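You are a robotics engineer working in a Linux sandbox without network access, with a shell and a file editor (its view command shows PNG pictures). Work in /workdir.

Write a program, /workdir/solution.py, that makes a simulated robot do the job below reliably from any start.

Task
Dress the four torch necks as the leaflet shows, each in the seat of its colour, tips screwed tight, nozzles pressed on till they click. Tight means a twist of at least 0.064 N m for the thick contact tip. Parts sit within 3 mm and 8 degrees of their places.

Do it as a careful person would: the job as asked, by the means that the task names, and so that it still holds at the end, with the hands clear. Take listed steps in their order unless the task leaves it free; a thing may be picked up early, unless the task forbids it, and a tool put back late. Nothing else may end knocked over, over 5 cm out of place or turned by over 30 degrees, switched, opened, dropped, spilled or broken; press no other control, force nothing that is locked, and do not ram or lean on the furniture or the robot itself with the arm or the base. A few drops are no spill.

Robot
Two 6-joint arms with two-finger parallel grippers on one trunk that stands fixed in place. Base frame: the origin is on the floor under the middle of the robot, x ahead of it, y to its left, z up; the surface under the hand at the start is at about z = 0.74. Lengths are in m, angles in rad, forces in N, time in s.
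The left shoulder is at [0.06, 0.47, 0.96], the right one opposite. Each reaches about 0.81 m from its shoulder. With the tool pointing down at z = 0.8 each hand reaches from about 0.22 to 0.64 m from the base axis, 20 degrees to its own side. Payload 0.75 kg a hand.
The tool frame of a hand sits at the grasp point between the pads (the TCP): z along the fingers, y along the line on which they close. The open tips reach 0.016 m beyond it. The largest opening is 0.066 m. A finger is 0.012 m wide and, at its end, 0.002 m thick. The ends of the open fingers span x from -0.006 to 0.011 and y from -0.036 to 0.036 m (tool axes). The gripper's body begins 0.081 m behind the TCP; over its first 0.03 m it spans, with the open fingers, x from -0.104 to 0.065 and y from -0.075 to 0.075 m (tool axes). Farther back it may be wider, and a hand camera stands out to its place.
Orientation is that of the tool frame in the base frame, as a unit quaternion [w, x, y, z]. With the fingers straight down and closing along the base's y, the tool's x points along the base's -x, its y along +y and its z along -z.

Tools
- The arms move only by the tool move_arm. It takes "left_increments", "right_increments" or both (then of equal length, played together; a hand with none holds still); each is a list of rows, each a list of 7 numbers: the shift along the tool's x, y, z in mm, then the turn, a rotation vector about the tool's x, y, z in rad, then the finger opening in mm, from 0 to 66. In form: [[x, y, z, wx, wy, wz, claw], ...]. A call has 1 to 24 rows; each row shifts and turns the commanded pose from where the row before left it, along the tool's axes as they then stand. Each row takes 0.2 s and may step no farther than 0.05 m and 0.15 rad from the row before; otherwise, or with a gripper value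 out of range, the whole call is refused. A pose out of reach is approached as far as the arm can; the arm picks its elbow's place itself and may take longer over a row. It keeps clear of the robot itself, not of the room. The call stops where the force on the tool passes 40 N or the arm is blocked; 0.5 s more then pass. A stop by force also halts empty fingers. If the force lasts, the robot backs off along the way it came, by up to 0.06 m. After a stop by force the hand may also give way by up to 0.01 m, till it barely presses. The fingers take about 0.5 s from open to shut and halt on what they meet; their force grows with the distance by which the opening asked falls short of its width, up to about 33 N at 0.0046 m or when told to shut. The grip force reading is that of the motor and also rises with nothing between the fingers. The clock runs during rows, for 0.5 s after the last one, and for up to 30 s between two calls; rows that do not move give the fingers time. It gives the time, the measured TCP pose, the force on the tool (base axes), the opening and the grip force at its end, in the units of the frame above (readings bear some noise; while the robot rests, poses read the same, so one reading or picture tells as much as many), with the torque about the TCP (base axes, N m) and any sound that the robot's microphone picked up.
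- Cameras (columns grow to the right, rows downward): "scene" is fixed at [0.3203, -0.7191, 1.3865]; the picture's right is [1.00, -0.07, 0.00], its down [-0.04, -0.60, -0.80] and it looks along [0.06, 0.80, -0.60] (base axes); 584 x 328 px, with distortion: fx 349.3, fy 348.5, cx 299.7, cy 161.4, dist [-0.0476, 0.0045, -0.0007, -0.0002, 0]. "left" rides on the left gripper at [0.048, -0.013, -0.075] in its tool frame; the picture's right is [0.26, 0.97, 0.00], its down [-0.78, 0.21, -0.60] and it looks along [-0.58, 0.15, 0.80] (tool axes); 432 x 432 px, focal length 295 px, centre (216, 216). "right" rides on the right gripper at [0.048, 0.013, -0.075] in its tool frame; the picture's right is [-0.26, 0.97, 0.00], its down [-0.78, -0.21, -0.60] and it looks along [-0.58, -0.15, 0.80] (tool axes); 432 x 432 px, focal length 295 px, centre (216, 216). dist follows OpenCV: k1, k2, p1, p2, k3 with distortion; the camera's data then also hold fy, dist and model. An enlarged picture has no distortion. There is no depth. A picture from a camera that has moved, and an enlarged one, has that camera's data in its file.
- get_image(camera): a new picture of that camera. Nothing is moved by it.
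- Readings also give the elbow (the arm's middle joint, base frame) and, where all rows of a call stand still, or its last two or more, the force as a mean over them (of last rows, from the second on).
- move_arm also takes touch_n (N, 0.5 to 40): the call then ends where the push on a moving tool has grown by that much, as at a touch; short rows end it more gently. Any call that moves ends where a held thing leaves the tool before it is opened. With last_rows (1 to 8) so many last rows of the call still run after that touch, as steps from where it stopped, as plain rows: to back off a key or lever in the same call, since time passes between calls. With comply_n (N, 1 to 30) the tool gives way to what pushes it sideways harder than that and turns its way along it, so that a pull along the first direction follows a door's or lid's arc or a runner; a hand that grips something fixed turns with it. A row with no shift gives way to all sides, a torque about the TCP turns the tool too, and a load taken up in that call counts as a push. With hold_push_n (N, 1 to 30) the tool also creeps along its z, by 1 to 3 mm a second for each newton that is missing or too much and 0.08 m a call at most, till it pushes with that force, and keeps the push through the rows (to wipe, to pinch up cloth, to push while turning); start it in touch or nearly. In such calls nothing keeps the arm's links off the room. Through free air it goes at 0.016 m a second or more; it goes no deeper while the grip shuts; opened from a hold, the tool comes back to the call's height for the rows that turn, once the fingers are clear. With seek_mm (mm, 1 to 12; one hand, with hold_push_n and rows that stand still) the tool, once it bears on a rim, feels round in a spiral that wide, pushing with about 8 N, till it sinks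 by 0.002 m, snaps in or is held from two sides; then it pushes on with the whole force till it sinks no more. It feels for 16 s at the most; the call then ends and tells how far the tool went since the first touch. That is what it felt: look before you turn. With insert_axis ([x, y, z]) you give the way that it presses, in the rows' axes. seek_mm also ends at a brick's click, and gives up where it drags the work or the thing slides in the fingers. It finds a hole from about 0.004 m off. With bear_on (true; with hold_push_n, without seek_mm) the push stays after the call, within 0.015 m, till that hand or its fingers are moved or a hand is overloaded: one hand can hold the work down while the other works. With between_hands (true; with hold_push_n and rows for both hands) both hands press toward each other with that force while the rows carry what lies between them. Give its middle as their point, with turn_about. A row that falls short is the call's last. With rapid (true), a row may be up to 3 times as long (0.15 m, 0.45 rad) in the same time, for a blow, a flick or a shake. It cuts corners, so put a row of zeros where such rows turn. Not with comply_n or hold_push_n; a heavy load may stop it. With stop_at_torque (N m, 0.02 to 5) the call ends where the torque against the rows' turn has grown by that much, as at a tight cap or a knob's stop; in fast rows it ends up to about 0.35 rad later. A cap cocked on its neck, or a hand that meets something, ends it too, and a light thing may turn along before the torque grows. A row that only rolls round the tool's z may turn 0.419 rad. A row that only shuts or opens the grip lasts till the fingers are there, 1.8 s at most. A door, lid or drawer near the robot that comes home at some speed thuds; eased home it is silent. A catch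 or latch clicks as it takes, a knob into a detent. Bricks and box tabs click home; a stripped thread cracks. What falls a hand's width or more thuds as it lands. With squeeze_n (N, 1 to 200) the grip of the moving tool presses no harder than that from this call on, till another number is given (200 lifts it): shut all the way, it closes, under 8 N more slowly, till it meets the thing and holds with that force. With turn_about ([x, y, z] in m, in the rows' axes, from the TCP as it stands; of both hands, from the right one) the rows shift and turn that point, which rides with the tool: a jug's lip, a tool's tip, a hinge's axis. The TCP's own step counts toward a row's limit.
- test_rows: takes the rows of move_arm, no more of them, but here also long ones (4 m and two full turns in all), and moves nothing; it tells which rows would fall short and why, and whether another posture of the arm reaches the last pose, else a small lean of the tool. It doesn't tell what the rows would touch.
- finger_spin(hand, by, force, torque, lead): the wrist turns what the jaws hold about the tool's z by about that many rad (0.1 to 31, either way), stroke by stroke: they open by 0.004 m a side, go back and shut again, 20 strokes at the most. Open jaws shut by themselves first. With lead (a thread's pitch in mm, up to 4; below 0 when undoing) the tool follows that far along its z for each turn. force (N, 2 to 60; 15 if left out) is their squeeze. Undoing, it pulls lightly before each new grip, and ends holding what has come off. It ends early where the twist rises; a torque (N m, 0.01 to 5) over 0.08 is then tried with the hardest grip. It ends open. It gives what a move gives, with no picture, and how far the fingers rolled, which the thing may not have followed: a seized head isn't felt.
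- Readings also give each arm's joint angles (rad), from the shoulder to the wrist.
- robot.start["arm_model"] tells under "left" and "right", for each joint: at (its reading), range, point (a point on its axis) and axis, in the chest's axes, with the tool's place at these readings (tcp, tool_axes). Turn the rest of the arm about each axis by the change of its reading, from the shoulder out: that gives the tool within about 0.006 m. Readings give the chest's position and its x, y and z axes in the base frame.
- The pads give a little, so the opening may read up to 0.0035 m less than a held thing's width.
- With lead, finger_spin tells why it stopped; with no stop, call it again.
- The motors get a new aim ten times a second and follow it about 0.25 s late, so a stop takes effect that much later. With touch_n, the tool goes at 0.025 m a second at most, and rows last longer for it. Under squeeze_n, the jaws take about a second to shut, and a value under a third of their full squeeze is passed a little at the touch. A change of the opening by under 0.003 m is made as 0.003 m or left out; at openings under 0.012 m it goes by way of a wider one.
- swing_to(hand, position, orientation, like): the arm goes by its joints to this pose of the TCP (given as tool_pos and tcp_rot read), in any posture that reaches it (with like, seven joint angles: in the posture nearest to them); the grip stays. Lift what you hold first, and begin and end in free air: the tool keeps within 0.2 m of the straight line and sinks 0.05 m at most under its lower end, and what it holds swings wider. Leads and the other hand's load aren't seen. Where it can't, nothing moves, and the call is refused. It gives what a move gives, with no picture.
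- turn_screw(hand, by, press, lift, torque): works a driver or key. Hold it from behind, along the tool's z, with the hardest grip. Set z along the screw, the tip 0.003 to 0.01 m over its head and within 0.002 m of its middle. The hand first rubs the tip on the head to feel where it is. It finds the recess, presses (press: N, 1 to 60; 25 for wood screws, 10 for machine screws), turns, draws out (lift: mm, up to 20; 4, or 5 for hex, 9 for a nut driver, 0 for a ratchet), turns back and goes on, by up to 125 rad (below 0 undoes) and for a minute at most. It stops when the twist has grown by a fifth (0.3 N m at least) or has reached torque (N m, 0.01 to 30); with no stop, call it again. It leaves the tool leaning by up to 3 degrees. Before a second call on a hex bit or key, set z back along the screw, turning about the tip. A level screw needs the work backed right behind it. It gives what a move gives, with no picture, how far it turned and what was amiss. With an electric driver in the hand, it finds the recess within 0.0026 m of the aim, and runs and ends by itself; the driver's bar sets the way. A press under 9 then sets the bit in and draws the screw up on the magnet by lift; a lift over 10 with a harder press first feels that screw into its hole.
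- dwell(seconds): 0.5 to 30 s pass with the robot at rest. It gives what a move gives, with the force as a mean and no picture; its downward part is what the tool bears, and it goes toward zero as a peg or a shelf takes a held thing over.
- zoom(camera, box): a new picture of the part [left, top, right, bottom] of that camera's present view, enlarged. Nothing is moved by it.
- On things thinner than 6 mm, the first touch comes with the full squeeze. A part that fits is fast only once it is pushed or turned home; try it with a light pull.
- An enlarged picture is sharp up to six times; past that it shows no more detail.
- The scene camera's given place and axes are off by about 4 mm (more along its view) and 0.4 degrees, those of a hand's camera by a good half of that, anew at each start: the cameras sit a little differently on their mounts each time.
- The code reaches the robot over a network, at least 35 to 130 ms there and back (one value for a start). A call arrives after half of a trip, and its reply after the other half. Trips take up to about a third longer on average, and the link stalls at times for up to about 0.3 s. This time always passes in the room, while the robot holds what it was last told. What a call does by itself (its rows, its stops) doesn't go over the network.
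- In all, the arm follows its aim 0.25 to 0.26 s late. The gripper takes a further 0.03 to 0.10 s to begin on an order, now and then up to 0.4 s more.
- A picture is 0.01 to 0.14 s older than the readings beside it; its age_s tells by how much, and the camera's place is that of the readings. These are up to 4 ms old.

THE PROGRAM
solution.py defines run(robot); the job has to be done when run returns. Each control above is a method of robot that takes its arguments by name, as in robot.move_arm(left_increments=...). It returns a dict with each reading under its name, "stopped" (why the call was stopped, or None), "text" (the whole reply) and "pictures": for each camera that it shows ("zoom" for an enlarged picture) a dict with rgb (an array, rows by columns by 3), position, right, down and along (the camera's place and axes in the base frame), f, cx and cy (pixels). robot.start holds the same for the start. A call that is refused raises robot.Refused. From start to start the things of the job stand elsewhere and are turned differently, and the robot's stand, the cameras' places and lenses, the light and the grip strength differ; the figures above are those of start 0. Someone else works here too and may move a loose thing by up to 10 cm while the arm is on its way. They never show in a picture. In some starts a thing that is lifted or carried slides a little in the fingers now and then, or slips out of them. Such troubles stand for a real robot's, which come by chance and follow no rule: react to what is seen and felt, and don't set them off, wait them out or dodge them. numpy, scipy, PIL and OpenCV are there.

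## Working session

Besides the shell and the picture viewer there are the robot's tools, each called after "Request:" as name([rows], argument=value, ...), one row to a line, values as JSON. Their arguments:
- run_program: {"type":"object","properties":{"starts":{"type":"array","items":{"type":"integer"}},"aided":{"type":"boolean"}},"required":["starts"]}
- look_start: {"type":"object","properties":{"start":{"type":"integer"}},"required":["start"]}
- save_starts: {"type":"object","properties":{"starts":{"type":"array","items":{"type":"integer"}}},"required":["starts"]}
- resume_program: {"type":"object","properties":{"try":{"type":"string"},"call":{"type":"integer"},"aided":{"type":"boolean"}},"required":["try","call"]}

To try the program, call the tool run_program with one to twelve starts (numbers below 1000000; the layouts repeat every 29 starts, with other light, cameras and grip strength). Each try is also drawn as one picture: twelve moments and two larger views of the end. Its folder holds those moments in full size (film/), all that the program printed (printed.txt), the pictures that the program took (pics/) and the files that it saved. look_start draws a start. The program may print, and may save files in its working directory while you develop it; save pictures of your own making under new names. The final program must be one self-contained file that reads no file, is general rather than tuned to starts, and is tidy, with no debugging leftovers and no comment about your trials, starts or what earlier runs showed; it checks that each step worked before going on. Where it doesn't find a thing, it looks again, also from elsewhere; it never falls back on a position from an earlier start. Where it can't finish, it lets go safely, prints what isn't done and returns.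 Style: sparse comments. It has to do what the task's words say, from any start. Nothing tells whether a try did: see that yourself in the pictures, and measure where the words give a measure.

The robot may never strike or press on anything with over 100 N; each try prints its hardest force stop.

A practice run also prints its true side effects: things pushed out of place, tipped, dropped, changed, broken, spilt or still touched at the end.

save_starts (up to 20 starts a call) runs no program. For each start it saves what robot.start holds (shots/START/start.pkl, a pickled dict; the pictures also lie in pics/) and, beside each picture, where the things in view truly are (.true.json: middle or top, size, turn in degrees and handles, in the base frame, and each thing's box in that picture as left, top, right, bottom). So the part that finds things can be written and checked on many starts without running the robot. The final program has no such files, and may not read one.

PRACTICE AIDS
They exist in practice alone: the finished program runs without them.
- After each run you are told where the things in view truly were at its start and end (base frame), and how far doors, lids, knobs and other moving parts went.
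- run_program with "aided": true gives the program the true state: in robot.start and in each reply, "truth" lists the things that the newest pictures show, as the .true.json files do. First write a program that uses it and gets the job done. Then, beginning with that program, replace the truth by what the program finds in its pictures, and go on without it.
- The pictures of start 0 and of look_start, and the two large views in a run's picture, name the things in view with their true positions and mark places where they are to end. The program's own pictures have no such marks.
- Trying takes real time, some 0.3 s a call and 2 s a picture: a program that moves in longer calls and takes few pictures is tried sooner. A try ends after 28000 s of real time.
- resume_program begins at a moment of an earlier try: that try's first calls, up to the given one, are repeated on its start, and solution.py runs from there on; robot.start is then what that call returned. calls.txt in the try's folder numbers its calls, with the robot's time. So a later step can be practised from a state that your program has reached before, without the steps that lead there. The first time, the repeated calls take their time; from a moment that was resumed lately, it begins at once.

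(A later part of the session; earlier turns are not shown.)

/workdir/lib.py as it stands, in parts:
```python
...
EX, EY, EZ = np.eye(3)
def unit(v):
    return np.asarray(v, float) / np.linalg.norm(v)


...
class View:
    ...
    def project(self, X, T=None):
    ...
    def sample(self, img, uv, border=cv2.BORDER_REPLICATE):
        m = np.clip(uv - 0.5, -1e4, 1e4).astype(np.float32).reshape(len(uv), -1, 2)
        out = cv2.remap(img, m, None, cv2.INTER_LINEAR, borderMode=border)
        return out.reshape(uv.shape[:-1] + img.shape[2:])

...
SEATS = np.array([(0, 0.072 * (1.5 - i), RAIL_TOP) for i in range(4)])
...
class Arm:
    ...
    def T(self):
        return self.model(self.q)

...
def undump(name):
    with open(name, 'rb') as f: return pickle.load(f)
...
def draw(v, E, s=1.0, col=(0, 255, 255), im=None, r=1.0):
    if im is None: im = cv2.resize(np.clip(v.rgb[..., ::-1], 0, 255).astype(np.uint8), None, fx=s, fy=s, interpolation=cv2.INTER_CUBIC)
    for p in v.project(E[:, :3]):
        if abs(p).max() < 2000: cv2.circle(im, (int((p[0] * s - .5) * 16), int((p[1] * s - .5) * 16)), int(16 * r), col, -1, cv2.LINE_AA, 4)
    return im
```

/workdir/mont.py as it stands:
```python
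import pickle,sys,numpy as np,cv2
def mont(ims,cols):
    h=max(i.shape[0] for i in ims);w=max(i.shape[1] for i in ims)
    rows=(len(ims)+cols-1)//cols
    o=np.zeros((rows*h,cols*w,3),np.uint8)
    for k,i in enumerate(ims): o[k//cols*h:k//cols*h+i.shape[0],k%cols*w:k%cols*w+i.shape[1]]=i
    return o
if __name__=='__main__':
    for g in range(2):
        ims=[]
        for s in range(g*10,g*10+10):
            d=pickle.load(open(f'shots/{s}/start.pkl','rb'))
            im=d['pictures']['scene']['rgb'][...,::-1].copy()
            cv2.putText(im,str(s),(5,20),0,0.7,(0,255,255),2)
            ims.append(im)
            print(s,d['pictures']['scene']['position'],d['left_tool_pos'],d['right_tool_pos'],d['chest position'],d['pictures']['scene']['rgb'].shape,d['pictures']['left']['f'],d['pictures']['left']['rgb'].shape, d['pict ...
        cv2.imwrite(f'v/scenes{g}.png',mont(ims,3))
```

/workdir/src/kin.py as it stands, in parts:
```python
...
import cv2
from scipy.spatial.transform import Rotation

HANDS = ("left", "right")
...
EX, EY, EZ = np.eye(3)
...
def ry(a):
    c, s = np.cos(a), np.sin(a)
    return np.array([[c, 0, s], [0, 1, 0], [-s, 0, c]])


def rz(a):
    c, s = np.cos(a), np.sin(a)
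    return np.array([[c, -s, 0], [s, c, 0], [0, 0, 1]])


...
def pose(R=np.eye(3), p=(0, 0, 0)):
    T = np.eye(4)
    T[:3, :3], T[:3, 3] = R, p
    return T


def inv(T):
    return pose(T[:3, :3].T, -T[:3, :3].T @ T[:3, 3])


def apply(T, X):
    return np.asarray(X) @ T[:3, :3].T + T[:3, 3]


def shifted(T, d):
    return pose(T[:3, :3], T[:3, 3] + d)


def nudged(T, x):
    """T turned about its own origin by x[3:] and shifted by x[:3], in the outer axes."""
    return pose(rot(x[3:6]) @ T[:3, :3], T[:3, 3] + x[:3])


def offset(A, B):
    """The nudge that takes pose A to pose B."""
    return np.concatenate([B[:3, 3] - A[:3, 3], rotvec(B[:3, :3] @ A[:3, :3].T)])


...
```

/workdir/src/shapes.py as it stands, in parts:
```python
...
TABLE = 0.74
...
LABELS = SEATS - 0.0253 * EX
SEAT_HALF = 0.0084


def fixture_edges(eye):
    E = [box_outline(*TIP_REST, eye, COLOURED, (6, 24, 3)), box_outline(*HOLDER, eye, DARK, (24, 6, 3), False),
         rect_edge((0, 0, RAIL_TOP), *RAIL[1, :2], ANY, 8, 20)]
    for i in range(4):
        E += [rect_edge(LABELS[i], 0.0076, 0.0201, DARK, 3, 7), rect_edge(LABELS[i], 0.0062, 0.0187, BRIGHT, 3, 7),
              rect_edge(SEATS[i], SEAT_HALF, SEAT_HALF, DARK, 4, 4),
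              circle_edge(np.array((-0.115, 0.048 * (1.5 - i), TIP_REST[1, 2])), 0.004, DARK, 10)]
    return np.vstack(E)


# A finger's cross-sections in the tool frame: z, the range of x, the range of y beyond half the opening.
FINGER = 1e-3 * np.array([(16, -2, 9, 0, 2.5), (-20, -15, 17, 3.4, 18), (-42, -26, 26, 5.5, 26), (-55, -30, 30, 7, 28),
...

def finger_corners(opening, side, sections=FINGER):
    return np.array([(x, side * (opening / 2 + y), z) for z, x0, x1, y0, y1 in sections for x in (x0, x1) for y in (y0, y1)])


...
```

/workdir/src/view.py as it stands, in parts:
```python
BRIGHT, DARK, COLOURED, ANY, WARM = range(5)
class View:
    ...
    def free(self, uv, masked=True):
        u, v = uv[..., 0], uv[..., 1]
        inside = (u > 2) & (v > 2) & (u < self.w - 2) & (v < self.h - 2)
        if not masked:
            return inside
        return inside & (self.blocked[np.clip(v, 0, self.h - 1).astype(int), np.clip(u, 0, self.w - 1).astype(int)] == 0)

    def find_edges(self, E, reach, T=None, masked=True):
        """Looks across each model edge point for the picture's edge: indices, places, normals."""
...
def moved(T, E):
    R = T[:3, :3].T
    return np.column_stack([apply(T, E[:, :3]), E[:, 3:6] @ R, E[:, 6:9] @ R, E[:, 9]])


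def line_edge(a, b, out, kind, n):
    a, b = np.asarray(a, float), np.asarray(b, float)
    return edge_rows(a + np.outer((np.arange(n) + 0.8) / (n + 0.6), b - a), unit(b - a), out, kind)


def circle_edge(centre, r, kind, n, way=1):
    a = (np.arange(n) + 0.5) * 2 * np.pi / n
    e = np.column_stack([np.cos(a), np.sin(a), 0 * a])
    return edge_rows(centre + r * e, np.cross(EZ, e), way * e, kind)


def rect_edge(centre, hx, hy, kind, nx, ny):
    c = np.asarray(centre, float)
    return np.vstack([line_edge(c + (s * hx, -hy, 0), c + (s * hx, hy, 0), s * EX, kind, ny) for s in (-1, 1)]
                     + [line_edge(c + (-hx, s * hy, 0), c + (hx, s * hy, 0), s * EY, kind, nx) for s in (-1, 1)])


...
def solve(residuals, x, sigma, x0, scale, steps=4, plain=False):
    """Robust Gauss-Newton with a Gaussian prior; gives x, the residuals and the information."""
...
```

Request:
run_program(starts=[0], aided=true)

```text
start 0: the program ran to its end; ended at 248 s after 132 calls; force stops 0; side effects: none; picture: runs/009_start0/film.png
truly, at the start (base frame, m): white torch neck middle [0.5, 0.265, 0.811], turned -70.0 degrees; insulator ring middle [0.629, 0.141, 0.745], turned 88.0 degrees; gas diffuser middle [0.594, -0.113, 0.749], turned -132.0 degrees; blue torch neck middle [0.36, 0.265, 0.811], turned -125.0 degrees; insulator ring middle [0.316, -0.09, 0.745], turned -31.0 degrees; gas diffuser middle [0.351, 0.038, 0.749], turned -39.0 degrees; red torch neck middle [0.57, 0.265, 0.811], turned -30.0 degrees; insulator ring middle [0.355, -0.016, 0.745], turned -119.0 degrees; gas diffuser middle [0.455, 0.087, 0.749], turned -87.0 degrees; green torch neck middle [0.43, 0.265, 0.811], turned -90.0 degrees; insulator ring middle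 [0.408, 0.147, 0.745], turned -70.0 degrees; gas diffuser middle [0.643, -0.193, 0.749], turned 53.0 degrees; thick contact tip middle [0.647, -0.102, 0.746], turned -142.0 degrees; wide gas nozzle middle [0.537, -0.258, 0.754], turned -117.0 degrees; thick contact tip middle [0.291, -0.023, 0.746], turned -13.0 degrees; wide gas nozzle middle [0.338, -0.29, 0.754], turned 27.0 degrees
truly, at the end (base frame, m): white torch neck middle [0.5, 0.265, 0.811], turned -70.0 degrees; insulator ring middle [0.629, 0.141, 0.745], turned 88.0 degrees; gas diffuser middle [0.594, -0.113, 0.749], turned -132.0 degrees; blue torch neck middle [0.36, 0.265, 0.811], turned -125.0 degrees; insulator ring middle [0.316, -0.09, 0.745], turned -31.0 degrees; gas diffuser middle [0.351, 0.038, 0.749], turned -39.0 degrees; red torch neck middle [0.57, 0.265, 0.811], turned -30.0 degrees; insulator ring middle [0.355, -0.016, 0.745], turned -119.0 degrees; gas diffuser middle [0.455, 0.087, 0.749], turned -87.0 degrees; green torch neck middle [0.43, 0.265, 0.811], turned -90.0 degrees; insulator ring middle [0.408, 0.147, 0.745], turned -70.0 degrees; gas diffuser middle [0.643, -0.193, 0.749], turned 53.0 degrees; thick contact tip middle [0.647, -0.102, 0.746], turned -142.0 degrees; wide gas nozzle middle [0.537, -0.258, 0.754], turned -117.0 degrees; thick contact tip middle [0.291, -0.023, 0.746], turned -13.0 degrees; wide gas nozzle middle [0.376, -0.222, 0.754], turned -40.0 degrees
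t64(285), np.float64(0.7983193277310925)) [-1.4  0.1 -2.4  0.1 -4.8 -3.3] True
 sight (np.int64(228), np.float64(0.742671009771987)) [-0.1 -0.3 -0.2 -0.4  0.5  1.4] True
 sight (np.int64(237), np.float64(0.8345070422535211)) [ 0.6 -0.4  0.4  0.5  0.9 -0. ] True
 sight (np.int64(255), np.float64(0.7223796033994334)) [-0.6 -0.4 -0.1  0.9 -1.6  2.3] True
 sight (np.int64(219), np.float64(0.85546875)) [-0.7 -0.4 -0.4 -0.  -4.3  0.4] True
 sight (np.int64(231), np.float64(0.77)) [-0.2 -0.3 -1.2  0.9 -4.8  1.3] True
 sight (np.int64(206), np.float64(0.7773584905660378)) [-0.7 -0.7 -0.7  2.1 -3.5  2. ] True
 sight (np.int64(242), np.float64(0.7446153846153846)) [-0.3  0.  -0.3 -0.3 -0.7  0.9] True
errors [  4.8  -3.7  -3.2 -24.8 -14.8  94.9 -49.  -21.6  -2.8  -1.4  -1.9 120.7  -0.5  -0.6  -0.    0.8  -0.6   0.2  -0.1  -0.3  -0.1] 62.5
mount 0.9072164948453608 [-0.2842 -0.3587  1.1677 -0.1262 -0.6646  1.7804]
found [0.5149 0.034  0.    ] [0.   0.   0.06] 2.078329
 sight (np.int64(177), np.float64(0.7375)) [ 3.5 -1.9  4.9 -5.4  8.3 31.2] True
 sight (np.int64(244), np.float64(0.7283582089552239)) [-6.5  6.3 -3.9 -2.8  9.1  4.1] True
 sight (np.int64(242), np.float64(0.7515527950310559)) [-1.1 -1.1 -2.6  8.8 -5.9  2.9] True
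 sight (np.int64(248), np.float64(0.6543535620052771)) [-0.2  0.3 -1.5 -0.8  1.3 -0. ] True
 sight (np.int64(225), np.float64(0.7475083056478405)) [ 0.4 -0.3 -0.3  0.4 -3.  -1.4] True
 sight (np.int64(232), np.float64(0.7459807073954984)) [ 0.2  0.5  0.1  1.  -1.3  1. ] True
 sight (np.int64(223), np.float64(0.7335526315789473)) [-1.1  0.5 -1.  -1.3 -4.1 -1. ] True
 sight (np.int64(188), np.float64(0.7286821705426356)) [-0.2  0.4 -0.9 -1.2 -5.3 -2.8] True
 sight (np.int64(193), np.float64(0.6498316498316499)) [-0.9  1.1 -0.3 -1.8 -6.1 -2.4] True
 sight (np.int64(213), np.float64(0.684887459807074)) [-0.2  0.2  0.3  0.7 -2.3  0.7] True
errors [  2.3  -1.7  -1.9 -13.5  11.   34.4  18.8 -11.1  -2.6   0.6  -5.   58.6  -0.3  -0.3   0.4   0.5  -0.3   0.1   0.1  -0.1  -0.4] 122.1
state at 57
skip ring (np.float64(-21.70300869552725), np.float64(0.724603920394768), array([0.6406, 0.6334, 2.442 , 2.4615, 1.0402, 0.3511]))
swing 0.8000000000000114 [ -2.6     -4.      -9.     -19.9361  13.9441   0.328 ]
swing 1.0 [ -0.6     -0.5    -12.8    -22.8955  22.4635  -5.2079]
swing 0.799999999999983 [ -1.4     -0.9    -14.3    -25.7409  25.2766  -3.7265]
swing 1.0 [ -4.4     -4.8     -8.6    -24.119   15.2194   8.8636]
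every row is in reach
real 205.09577250480652
```

```bash
cd /workdir; head -12 runs/009_start0/printed.txt; cat > off.py <<'E'
import numpy as np,cv2,pickle,sys
exec(open('/workdir/lib.py').read())
from mont import mont
def facing(v,X,half,hz,res):
    """rectify onto the vertical plane through X that faces the camera"""
    d=X-v.T[:3,3]; U=unit(np.cross(d,EZ))
    us=np.arange(-half,half,res); zs=np.arange(hz[1],hz[0],-res)
    P=X*(1,1,0)+us[None,:,None]*U+zs[:,None,None]*EZ
    im=np.clip(v.sample(v.rgb,v.project(P),cv2.BORDER_CONSTANT),0,255).astype('u1')[...,::-1].copy()
    for t in np.arange(-np.floor(half/.002),half/.002)*.002:
        k=int(round((t+half)/res)); big=round(t*1000)%10==0; cv2.line(im,(k,0),(k,12 if big else 6),(0,255,255))
        if big: cv2.putText(im,'%d'%round(t*1000),(k-8,24),0,0.35,(0,255,255))
    for t in np.arange(np.ceil(hz[0]/.002),hz[1]/.002)*.002:
        k=int(round((hz[1]-t)/res)); big=round(t*1000)%10==0; cv2.line(im,(0,k),(12 if big else 6,k),(0,255,255))
        if big: cv2.putText(im,'%d'%round(t*1000),(13,k+3),0,0.35,(0,255,255))
    return im
def img(v,s=1): return draw(v,np.zeros((0,10)),s)
E
python - <<'E'
exec(open('off.py').read())
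S=undump('runs/009_start0/shots.pkl')
print([s[0] for s in S])
cv2.imwrite('v/a.png',mont([img(s[3]) for s in S[:16]],4))
cv2.imwrite('v/b.png',mont([img(s[3],1.4) for s in S[-3:]],3))
E
```

```text
import sys,cv2,glob,
mount 0.983957219251337 [-1.8457  0.2881  1.1302 -0.9227 -2.3016  0.3907]
found [0.5318 0.0551 0.    ] [0.   0.   0.12] 1.577327
 sight (np.int64(258), np.float64(0.7087912087912088)) [ -5.   15.3   1.3 -38.1   3.9  25.1] True
 sight (np.int64(267), np.float64(0.7044854881266491)) [-0.7 -6.   0.8 73.4 -5.  36.2] True
 sight (np.int64(285), np.float64(0.7983193277310925)) [-1.4  0.1 -2.4  0.1 -4.8 -3.3] True
 sight (np.int64(228), np.float64(0.742671009771987)) [-0.1 -0.3 -0.2 -0.4  0.5  1.4] True
 sight (np.int64(237), np.float64(0.8345070422535211)) [ 0.6 -0.4  0.4  0.5  0.9 -0. ] True
 sight (np.int64(255), np.float64(0.7223796033994334)) [-0.6 -0.4 -0.1  0.9 -1.6  2.3] True
 sight (np.int64(219), np.float64(0.85546875)) [-0.7 -0.4 -0.4 -0.  -4.3  0.4] True
 sight (np.int64(231), np.float64(0.77)) [-0.2 -0.3 -1.2  0.9 -4.8  1.3] True
 sight (np.int64(206), np.float64(0.7773584905660378)) [-0.7 -0.7 -0.7  2.1 -3.5  2. ] True
['neck', 'neck', 'neck', 'necktop', 'seat', 'seat', 'ring', 'ring', 'diffuser', 'diffuser', 'diffuser', 'tip', 'tip', 'tip', 'nozzle', 'nozzle', 'nozzle', 'grip', 'grip', 'grip']
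```

View /workdir/v/a.png

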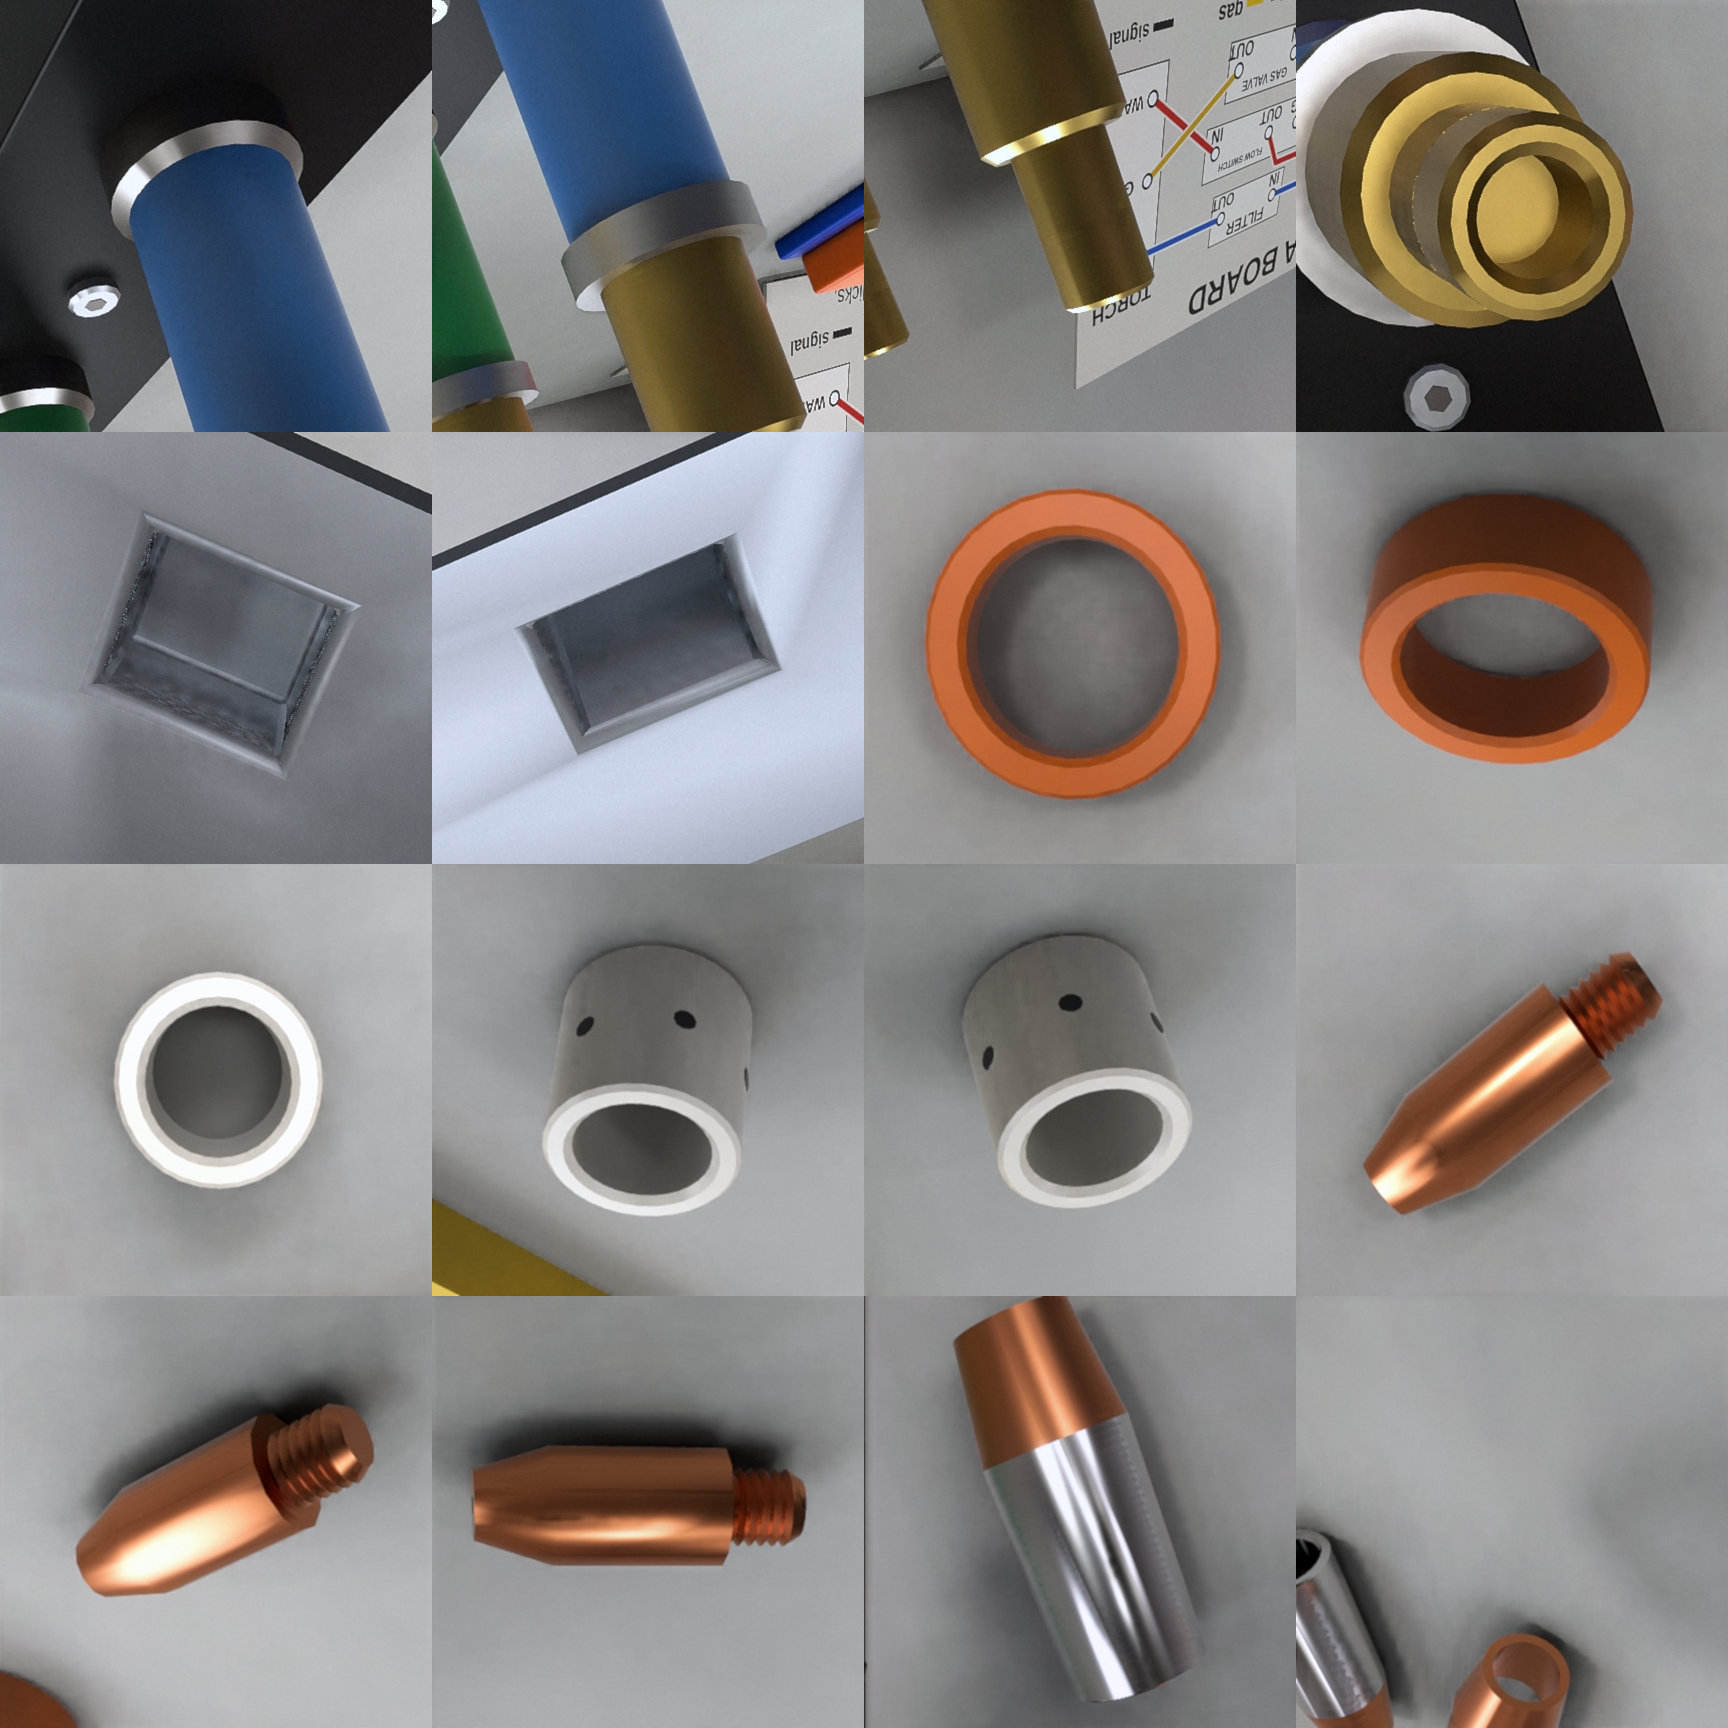

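```bash
cd /workdir; cat >> off.py <<'E'
def flat(v,X,yaw,hu,hv,res):
    U=rz(yaw)[:,0]; V=rz(yaw)[:,1]
    us=np.arange(-hu,hu,res); vs=np.arange(hv,-hv,-res)
    P=X+us[None,:,None]*U+vs[:,None,None]*V
    im=np.clip(v.sample(v.rgb,v.project(P),cv2.BORDER_CONSTANT),0,255).astype('u1')[...,::-1].copy()
    for t in np.arange(-np.floor(hu/.001),hu/.001)*.001:
        k=int(round((t+hu)/res)); big=round(t*1000)%5==0; cv2.line(im,(k,0),(k,12 if big else 6),(0,255,255))
        if big: cv2.putText(im,'%d'%round(t*1000),(k-8,24),0,0.35,(0,255,255))
    for t in np.arange(-np.floor(hv/.001),hv/.001)*.001:
        k=int(round((hv-t)/res)); big=round(t*1000)%5==0; cv2.line(im,(0,k),(12 if big else 6,k),(0,255,255))
        if big: cv2.putText(im,'%d'%round(t*1000),(13,k+3),0,0.35,(0,255,255))
    return im
E
python - <<'E'
exec(open('off.py').read())
S=undump('runs/009_start0/shots.pkl')
N=np.array([-0.165,0.245,0])
ims=[facing(S[i][3],N,0.02,(z-0.03,z+0.03),1e-4) for i,z in enumerate((0.78,0.82,0.865))]
ims.append(flat(S[3][3],N+0.878*EZ,0,0.01,0.015,5e-5))
ims.append(flat(S[4][3],SEATS[0],0,0.01*1.2,0.018,6e-5))
ims.append(flat(S[6][3],S[6][1]*(1,1,0)+0.75*EZ,0,0.02,0.03,1e-4))
ims.append(flat(S[8][3],S[8][1]*(1,1,0)+0.759*EZ,0,0.012,0.018,6e-5))
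ims.append(flat(S[11][3],S[11][1],np.radians(-13+90),0.014,0.021,7e-5))
cv2.imwrite('v/a.png',mont(ims,4))
E
```

```text
(no output)
```

View /workdir/v/a.png

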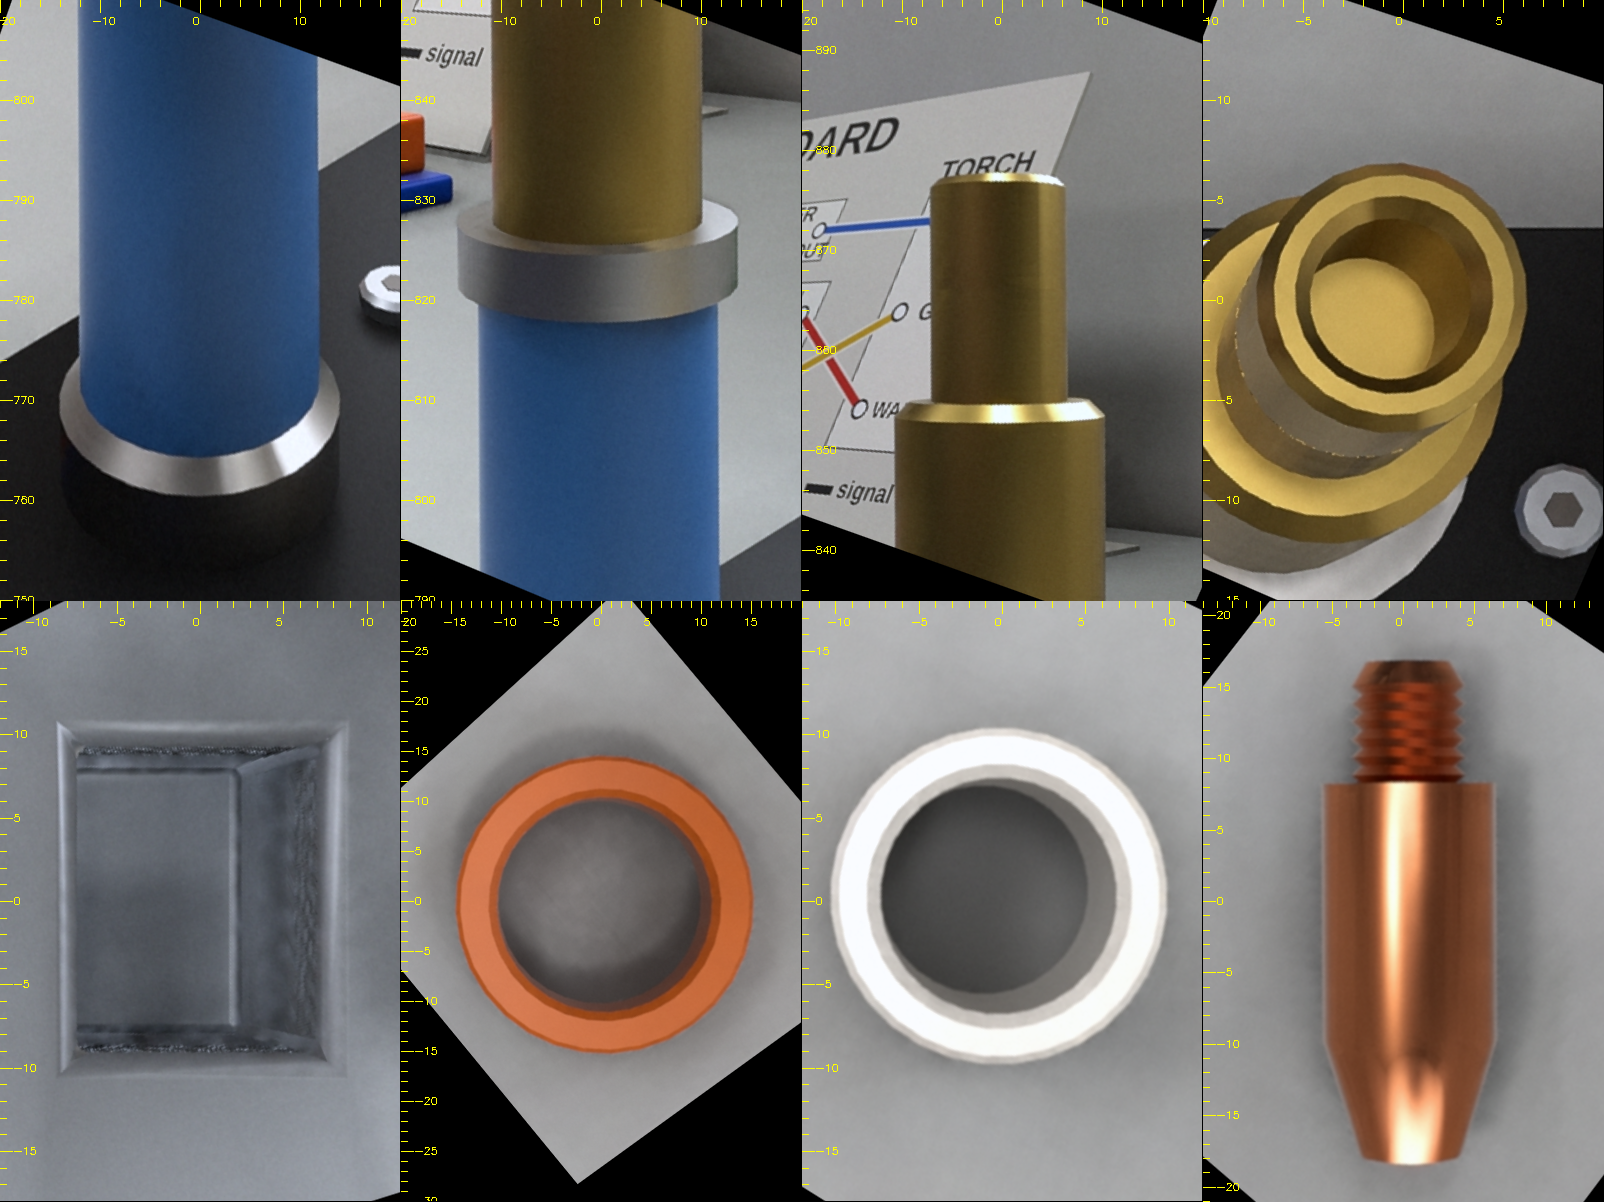

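```bash
cd /workdir; python - <<'E'
exec(open('off.py').read())
S=undump('runs/009_start0/shots.pkl')
ims=[flat(S[14][3],S[14][1],np.radians(27+90),0.025,0.042,1.1e-4)]
for tag,T,v,z in S[-3:-1]:
    e=apply(inv(T),z.T[:3,3]); k=0 if abs(e[1])>abs(e[0]) else 1
    res=2.5e-4; us=np.arange(-0.11,0.09,res); zs=np.arange(-0.17,0.02,res)
    P=np.zeros((len(zs),len(us),3)); P[...,k]=us[None]; P[...,2]=zs[:,None]
    if k==0: P[...,1]=np.sign(e[1])*0.04
    im=np.clip(z.sample(z.rgb,z.project(apply(T,P)),cv2.BORDER_CONSTANT)*1.8,0,255).astype('u1')[...,::-1].copy()
    for t in np.arange(-0.11,0.09,0.01):
        c=int((t+0.11)/res); cv2.line(im,(c,0),(c,760),(0,120,120)); cv2.putText(im,'%d'%round(t*1000),(c-8,24),0,0.35,(0,255,255))
    for t in np.arange(-0.17,0.02,0.01):
        c=int((t+0.17)/res); cv2.line(im,(0,c),(800,c),(0,120,120)); cv2.putText(im,'%d'%round(t*1000),(3,c+3),0,0.35,(0,255,255))
    ims.append(im); print(k,e)
cv2.imwrite('v/a.png',np.hstack([i[:760] for i in ims]))
E
```

```text
0 [-0.0037  0.2704 -0.0768]
1 [ 0.2698  0.0039 -0.097 ]
```

View /workdir/v/a.png

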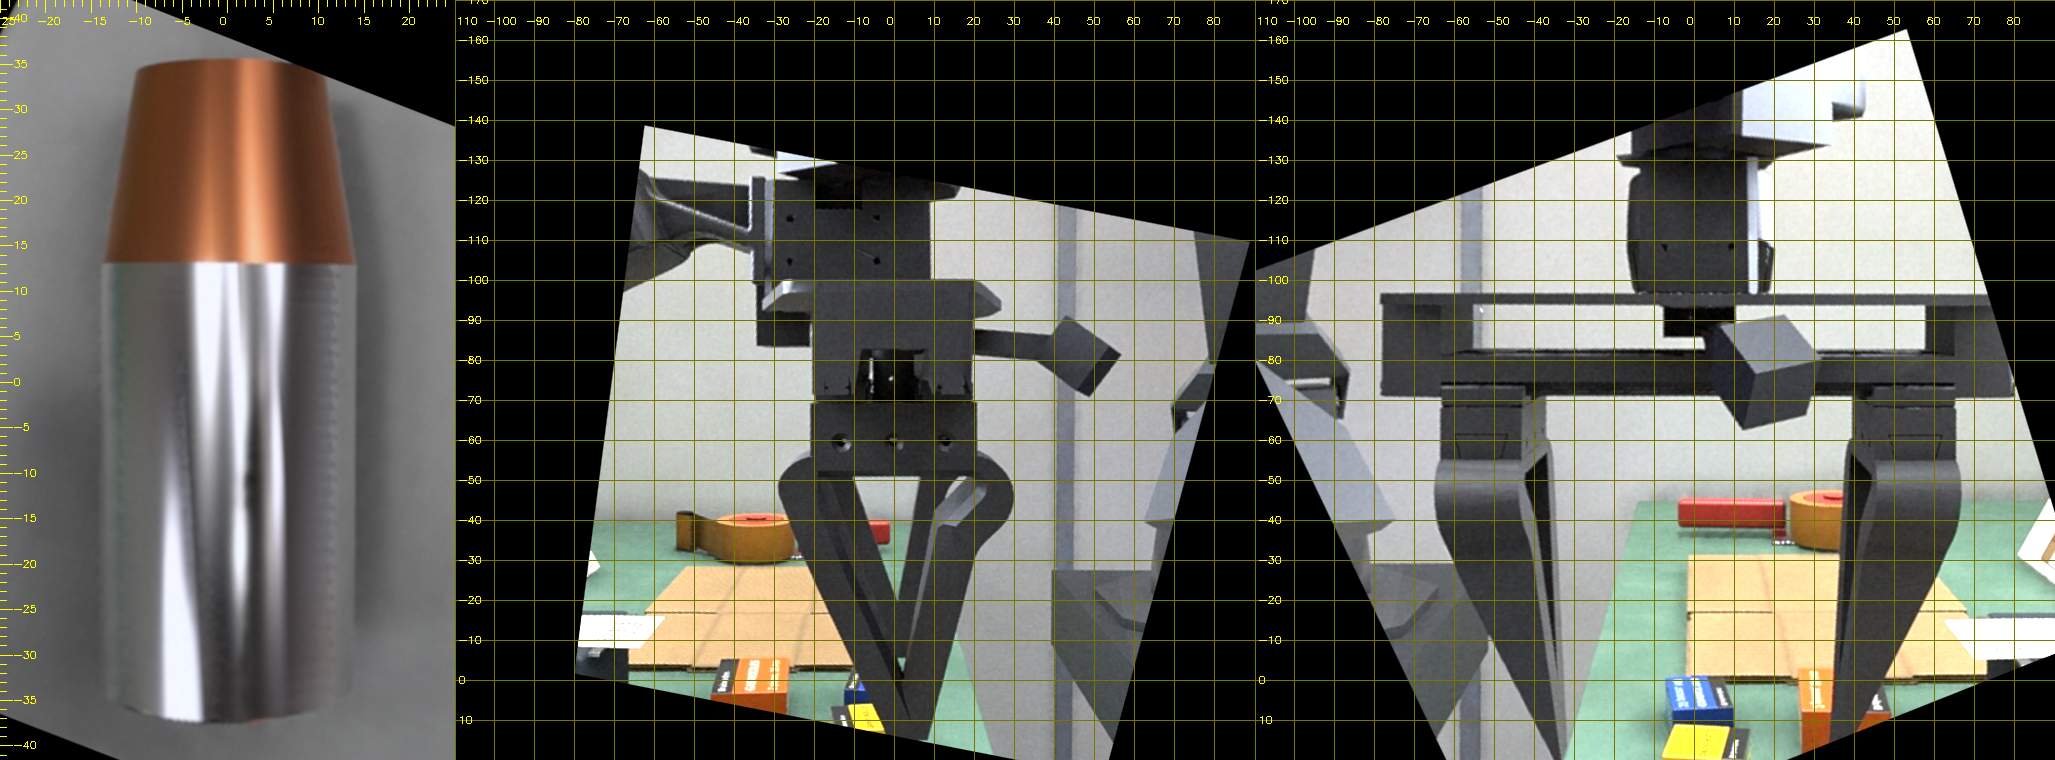

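```bash
cd /workdir; python - <<'E'
s=open('src/shapes.py').read()
s=s.replace("SEAT_HALF = 0.0084\n","")
s=s.replace("rect_edge(SEATS[i], SEAT_HALF, SEAT_HALF, DARK, 4, 4)","rect_edge(SEATS[i], 0.0078, 0.0098, DARK, 4, 4)")
i=s.index("# A finger's cross"); j=s.index("def finger_corners")
s=s[:i]+'''class Shape:
    """A body of revolution about z, with the origin at its lower end. Sizes are given in mm.

    profile: corners (r, z, look of the face that follows), round the section with the body on the left;
    posts: cylinders (r, z0, z1) that enclose it; marks: circles (r, z, outward r, outward z, look) on its faces.
    """

    def __init__(self, name, profile, posts, marks=()):
        self.name = name
        self.corners = 1e-3 * np.array([p[:2] for p in profile], float)
        self.looks = [p[2] for p in profile]
        self.posts = 1e-3 * np.array(posts, float)
        self.marks = marks
        self.radius, self.length = self.corners.max(0)
        d = np.roll(self.corners, -1, 0) - self.corners
        self.normals = np.column_stack([d[:, 1], -d[:, 0]]) / np.linalg.norm(d, axis=1)[:, None]
        section = np.zeros((int(self.length * 1e4) + 12, int(self.radius * 1e4) + 12), np.uint8)
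        cv2.fillPoly(section, [np.round(self.corners * 1e4 + (0, 5)).astype(np.int32)], 1)
        self.section = cv2.erode(section, np.ones((5, 5), np.uint8))
        self.shell = np.vstack([circle_edge(z * EZ, r, 0, 12)[:, :3] for r, z0, z1 in self.posts
                                for z in np.linspace(z0, z1, int((z1 - z0) / 0.009) + 2)])

    def distance(self, P):
        rho, z = np.hypot(P[..., 0], P[..., 1]), P[..., 2]
        out = np.inf
        for r, z0, z1 in self.posts:
            a, b = rho - r, np.maximum(z0 - z, z - z1)
            out = np.minimum(out, np.hypot(np.maximum(a, 0), np.maximum(b, 0)) + np.minimum(np.maximum(a, b), 0))
        return out

    def hides(self, X, eye):
        d = eye - X
        steps = np.arange(0.001, np.hypot(self.length, 2 * self.radius), 0.001)
        P = X[:, None] + steps[:, None] * (d / np.linalg.norm(d, axis=1)[:, None])[:, None]
        rows = np.clip(P[..., 2] * 1e4 + 5, 0, len(self.section) - 1).astype(int)
        cols = np.minimum(np.hypot(P[..., 0], P[..., 1]) * 1e4, self.section.shape[1] - 1).astype(int)
        return self.section[rows, cols].any(1)

    def edges(self, eye, pitch):
        """The outline and the marks as seen from eye, in the body's frame."""
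        E, far, side = [np.zeros((0, 10))], max(np.hypot(eye[0], eye[1]), 1e-6), np.arctan2(eye[1], eye[0])

        def ring(r, z, out, look):
            C = circle_edge(z * EZ, r, look, max(8, int(2 * np.pi * r / pitch)))
            radial = C[:, 6:9].copy()
            C[:, 6:9] = out[0] * radial + out[1] * EZ
            return C, lambda n: ((n[0] * radial + n[1] * EZ) * (eye - C[:, :3])).sum(1) > 0

        for k, ((r, z), n, look) in enumerate(zip(self.corners, self.normals, self.looks)):
            (r1, z1), before = self.corners[(k + 1) % len(self.corners)], self.normals[k - 1]
            if look is not None and n[0] > 0.5 and z1 - z > 0.003:
                c = (r - (eye[2] - z) * n[1] / n[0]) / far
                for a in (side - np.arccos(c), side + np.arccos(c)) if abs(c) < 0.97 else ():
                    e = rz(a)[:, 0]
                    E.append(line_edge(r * e + z * EZ, r1 * e + z1 * EZ, e, look, int((z1 - z) / pitch) + 1))
            if look is not None and r > 0.002 and before[0] * n[1] - before[1] * n[0] > 0.3:
                C, facing = ring(r, z, before + n, look)
                E.append(C[facing(before) != facing(n)])
        for r, z, dr, dz, look in self.marks:
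            C, facing = ring(1e-3 * r, 1e-3 * z, (dr, dz), look)
            E.append(C[facing((abs(dz), abs(dr)))])
        E = np.vstack(E)
        return E[~self.hides(E[:, :3], eye)]


NECK = Shape("neck", [(0, 0, None), (7, 0, None), (7, 20, None), (14, 20, ANY), (14, 26, ANY), (12, 28, ANY),
                      (12, 76, None), (14, 76, ANY), (14, 83, ANY), (10.5, 83, WARM), (10.5, 109.4, WARM), (9, 111, WARM),
                      (6.75, 111, WARM), (6.75, 133, WARM), (5.7, 134, WARM), (0, 134, None)],
             [(11, 0, 20), (14, 20, 27), (12, 27, 76), (14, 76, 83), (10.5, 83, 111), (6.8, 111, 134)],
             [(10.5, 83.1, 0, -1, WARM), (5.7, 134, 1, 0, ANY), (4.6, 134, -1, 0, ANY)])
RING = Shape("ring", [(11.6, 0, WARM), (14.4, 0, WARM), (14.8, 0.4, WARM), (14.8, 9.4, WARM), (14.4, 9.8, WARM),
                      (11.6, 9.8, None), (10.85, 9, WARM), (10.85, 0.8, WARM)], [(14.8, 0, 10)])
DIFFUSER = Shape("diffuser", [(7.9, 0, ANY), (9.6, 0, ANY), (10.1, 0.5, ANY), (10.1, 18.3, BRIGHT), (9.6, 18.8, BRIGHT),
                              (7.9, 18.8, None), (7.1, 18, BRIGHT), (7.1, 0.8, None)], [(10.1, 0, 19)],
                 [(10.1, 18.4, 1, 0, BRIGHT), (7.3, 18.3, -1, 0, BRIGHT)])
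TIP = Shape("tip", [(0, 0, None), (2.8, 0, WARM), (3.6, 1.5, WARM), (3.6, 8.5, None), (6.05, 8.5, WARM), (6.05, 26.3, WARM),
                    (3.5, 34.4, WARM), (0, 34.4, None)], [(3.8, 0, 8.5), (6.05, 8.5, 28), (5, 28, 34.4)])
NOZZLE = Shape("nozzle", [(11.7, 0, None), (13.8, 0, ANY), (13.8, 45.5, WARM), (10, 67.4, WARM), (7.5, 67.4, None),
                          (10.9, 45.5, None), (10.9, 0.8, None)], [(13.8, 0, 52), (12.3, 52, 67.4)],
               [(13.8, 45.5, 0, -1, WARM)])


# A finger's cross-sections in the tool frame: z, the range of x, the range of y beyond half the opening.
FINGER = 1e-3 * np.array([(16, -1.6, 8.4, 0, 2.2), (-20, -14, 17, 3.4, 18.5), (-38, -25, 27, 5.2, 27), (-52, -29, 30, 6.5, 28),
                          (-70, -21, 21, 7, 28)])
# Boxes of the right gripper's body: slide, camera, bracket, wrist.
BODY = 1e-3 * np.array([[(-25, -76, -100), (25, 76, -70)], [(25, 0, -92), (62, 27, -68)],
                        [(-105, -26, -130), (-25, 26, -81)], [(-36, -32, -215), (28, 32, -100)]])


'''+s[j:]
s+='''

def grid(*ranges):
    """Points on the faces of a box, given as (from, to, largest step) for each axis."""
    axes = [np.linspace(a, b, int(np.ceil(abs(b - a) / step)) + 1) for a, b, step in ranges]
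    P = np.stack(np.meshgrid(*axes, indexing="ij"), -1)
    skin = np.ones(P.shape[:3], bool)
    skin[1:-1, 1:-1, 1:-1] = False
    return P[skin]


def finger_shell():
    P = []
    for z in 1e-3 * np.array([16, 13, 9, 5, 0, -6, -13, -20, -28, -36, -44, -52, -61]):
        x0, x1, y0, y1 = (np.interp(-z, -FINGER[:, 0], FINGER[:, k]) for k in (1, 2, 3, 4))
        step = 0.0052 if z > -0.001 else 0.011
        xs, ys = np.linspace(x0, x1, int((x1 - x0) / step) + 2), np.linspace(y0, y1, int((y1 - y0) / step) + 2)
        P += [(x, y, z) for x in xs for y in ys if x in (x0, x1) or y in (y0, y1)]
    return np.array(P)


FINGER_SHELL = finger_shell()
FINGER_PLANES = ConvexHull(finger_corners(0, 1)).equations
BODY_SHELL = np.vstack([grid(*[(a, b, 0.024 if lo[2] < -0.2 else 0.014) for a, b in zip(lo, hi)]) for lo, hi in BODY])


def gripper_shell(hand, opening):
    """Points on the gripper in the tool frame, and the room that each is to keep."""
    finger = FINGER_SHELL + opening / 2 * EY
    P = np.vstack([finger, finger * (1, -1, 1), BODY_SHELL * (1, 1 if hand == "right" else -1, 1)])
    return P, np.clip(0.06 * (0.016 - P[:, 2]), 0, 0.006)


def behind_fingers(X, eye, opening, margin=0.0006):
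    hidden = np.zeros(len(X), bool)
    for side in (-1, 1):
        a, b = (P * (1, side, 1) - opening / 2 * EY for P in (eye, X))
        start = FINGER_PLANES[:, :3] @ a + FINGER_PLANES[:, 3] - margin
        slope = (b - a) @ FINGER_PLANES[:, :3].T
        t = -start / np.where(np.abs(slope) < 1e-12, 1e-12, slope)
        hidden |= np.where(slope < 0, t, 0).max(1) < np.where(slope >= 0, t, 1).min(1)
    return hidden
'''
open('src/shapes.py','w').write(s)
k=open('src/kin.py').read()
k=k.replace("from scipy.spatial.transform import Rotation\n","from scipy.spatial import ConvexHull\nfrom scipy.spatial.transform import Rotation\n")
open('src/kin.py','w').write(k)
E
cat > src/parts.py <<'E'


def lying(x, y, yaw, shape):
    """The pose of a part that lies on the table with its middle at x, y and its top end toward yaw."""
    R = rz(yaw) @ ry(np.pi / 2)
    return pose(R, np.array((x, y, TABLE + shape.radius)) - R[:, 2] * shape.length / 2)


def fit_shape(shape, sights, place, spread, reaches, extra=None):
    """Fits place(x) to the part's edges. A sight is a view, its camera's pose and a test for hidden points.

    Reaches are in mm. Gives the pose, the share of edge points found where expected, and their number.
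    """
    x, share, count = np.zeros(len(spread)), 0, 0
    for reach in reaches:
        found, T, count = [], place(x), 0
        for view, camera, hidden in sights:
            eye = camera[:3, 3]
            pixel = np.linalg.norm(apply(T, shape.length / 2 * EZ) - eye) / view.f[0]
            E = shape.edges(apply(inv(T), eye), max(0.001, 1.5 * pixel))
            if extra:
                E = np.vstack([E, extra(apply(inv(T), eye))])
            W = moved(T, E)
            seen = view.free(view.project(W[:, :3], camera), hidden is None)
            if hidden:
                seen &= ~hidden(W[:, :3], eye)
            i, uv, n = view.find_edges(W[seen], max(1.5, 1e-3 * reach / pixel), camera, False)
            found.append((view, camera, E[seen][i, :3], uv, n, max(0.6 * pixel, 2e-4, 3e-4 * reach) / pixel))
            count += seen.sum()
        if sum(len(f[2]) for f in found) < 8:
            return T, 0, count

        def residuals(y):
            P = place(y)
            return np.concatenate([((v.project(apply(P, X), c) - uv) * n).sum(1) / s for v, c, X, uv, n, s in found])
        x, r, _ = solve(residuals, x, spread, 0, 1, 3)
        share = (np.abs(r) < 1.3).sum() / count
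    return place(x), share, count


def fit_on_table(shape, T, sights, reaches=(4, 2, 1, 0.5), spread=0.01):
    """Fits a part's place and turn, with its height and lean kept."""
    middle = apply(T, shape.length / 2 * EZ)

    def place(x):
        return pose(p=middle + (x[0], x[1], 0)) @ pose(rz(x[2])) @ shifted(T, -middle)
    return fit_shape(shape, sights, place, [spread, spread, 0.5 if abs(T[2, 2]) < 0.9 else 1e-6], reaches)
E
./mk; python - <<'E'
exec(open('off.py').read())
S=undump('runs/009_start0/shots.pkl')
ims=[]
for i,(tag,X,v,z) in enumerate(S[:15]):
    if tag=='seat': continue
    sh={'neck':NECK,'necktop':NECK,'ring':RING,'diffuser':DIFFUSER,'tip':TIP,'nozzle':NOZZLE}[tag]
    T=pose(p=(X[0],X[1],0.744 if sh is NECK else TABLE))
    if sh is TIP: T=lying(X[0],X[1],np.radians(-13),sh)
    if sh is NOZZLE: T=lying(X[0],X[1],np.radians(207),sh)
    t=time.time()
    P,share,n=fit_on_table(sh,T,[(z,z.T,None)])
    F,s2,n=fit_shape(sh,[(z,z.T,None)],lambda x:nudged(P,x),[.005]*3+[.01]*3,(1,.5,.5))
    print(tag,(offset(T,P)*1e3).round(1),round(share,2),n,'free',(offset(P,F)*1e3).round(1),round(s2,2),round(time.time()-t,2))
    ims.append(draw(z,moved(P,sh.edges(apply(inv(P),z.T[:3,3]),.001))))
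cv2.imwrite('v/a.png',mont(ims[:4]+ims[5:6]+ims[7:8]+ims[10:11]+ims[12:],4))
E
```

```text
neck [ 0.3  0.5  0.   0.   0.  -0. ] 0.72 145 free [ 0.3 -0.   0.2 -4.1 -2.4  0. ] 0.7 0.04
neck [2.6 2.9 0.  0.  0.  0. ] 0.42 219 free [ -1.3  -2.    1.    1.4 -11.8  -0. ] 0.81 0.05
neck [ 0.2  0.6  0.   0.   0.  -0. ] 0.81 112 free [ 0.8 -0.1 -0.  -2.4 -6.   0. ] 0.83 0.04
necktop [-0.   0.5  0.   0.   0.  -0. ] 0.49 301 free [ 0.7 -0.1  0.6 -0.6 -7.1 -0. ] 0.59 0.07
ring [ 0.3 -0.3  0.   0.   0.   0. ] 0.94 160 free [-0.1  0.1  1.   5.7  5.3 -0. ] 0.94 0.03
ring [-0.6 -1.1  0.   0.   0.   0. ] 0.99 163 free [ 0.1  0.  -0.1 -4.4  0.1  0. ] 0.99 0.03
diffuser [-0.2  0.3  0.   0.   0.  -0. ] 1.0 180 free [-0.   0.   0.3  0.1 -0.5 -0. ] 0.98 0.03
diffuser [-1.3 -0.7  0.   0.   0.   0. ] 0.83 220 free [ 0.4  0.3 -0.4 -0.4 -3.9  0. ] 0.85 0.04
diffuser [ 0.3 -1.3  0.   0.   0.  -0. ] 0.86 222 free [ 0.1  0.4 -0.4  0.6 -6.5 -0. ] 0.89 0.04
tip [ 0.5  0.3  0.   0.  -0.   5.6] 0.75 101 free [ 0.   0.1 -1.6 -0.3 -1.2 -3.6] 0.75 0.02
tip [-1.  -0.7  0.  -0.  -0.  20.2] 0.7 102 free [ 1.   0.7 -1.3 -1.9 -9.2 -4.8] 0.82 0.02
tip [ 0.7 -0.9  0.  -0.   0.   5.5] 0.76 105 free [ 0.1  1.5 -1.6 -0.6 -2.8  3.3] 0.91 0.02
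nozzle [-1.1 -0.4  0.   0.   0.  -3. ] 0.78 233 free [ 0.  -0.1  0.6 -0.5  0.9 -2.1] 0.79 0.03
```

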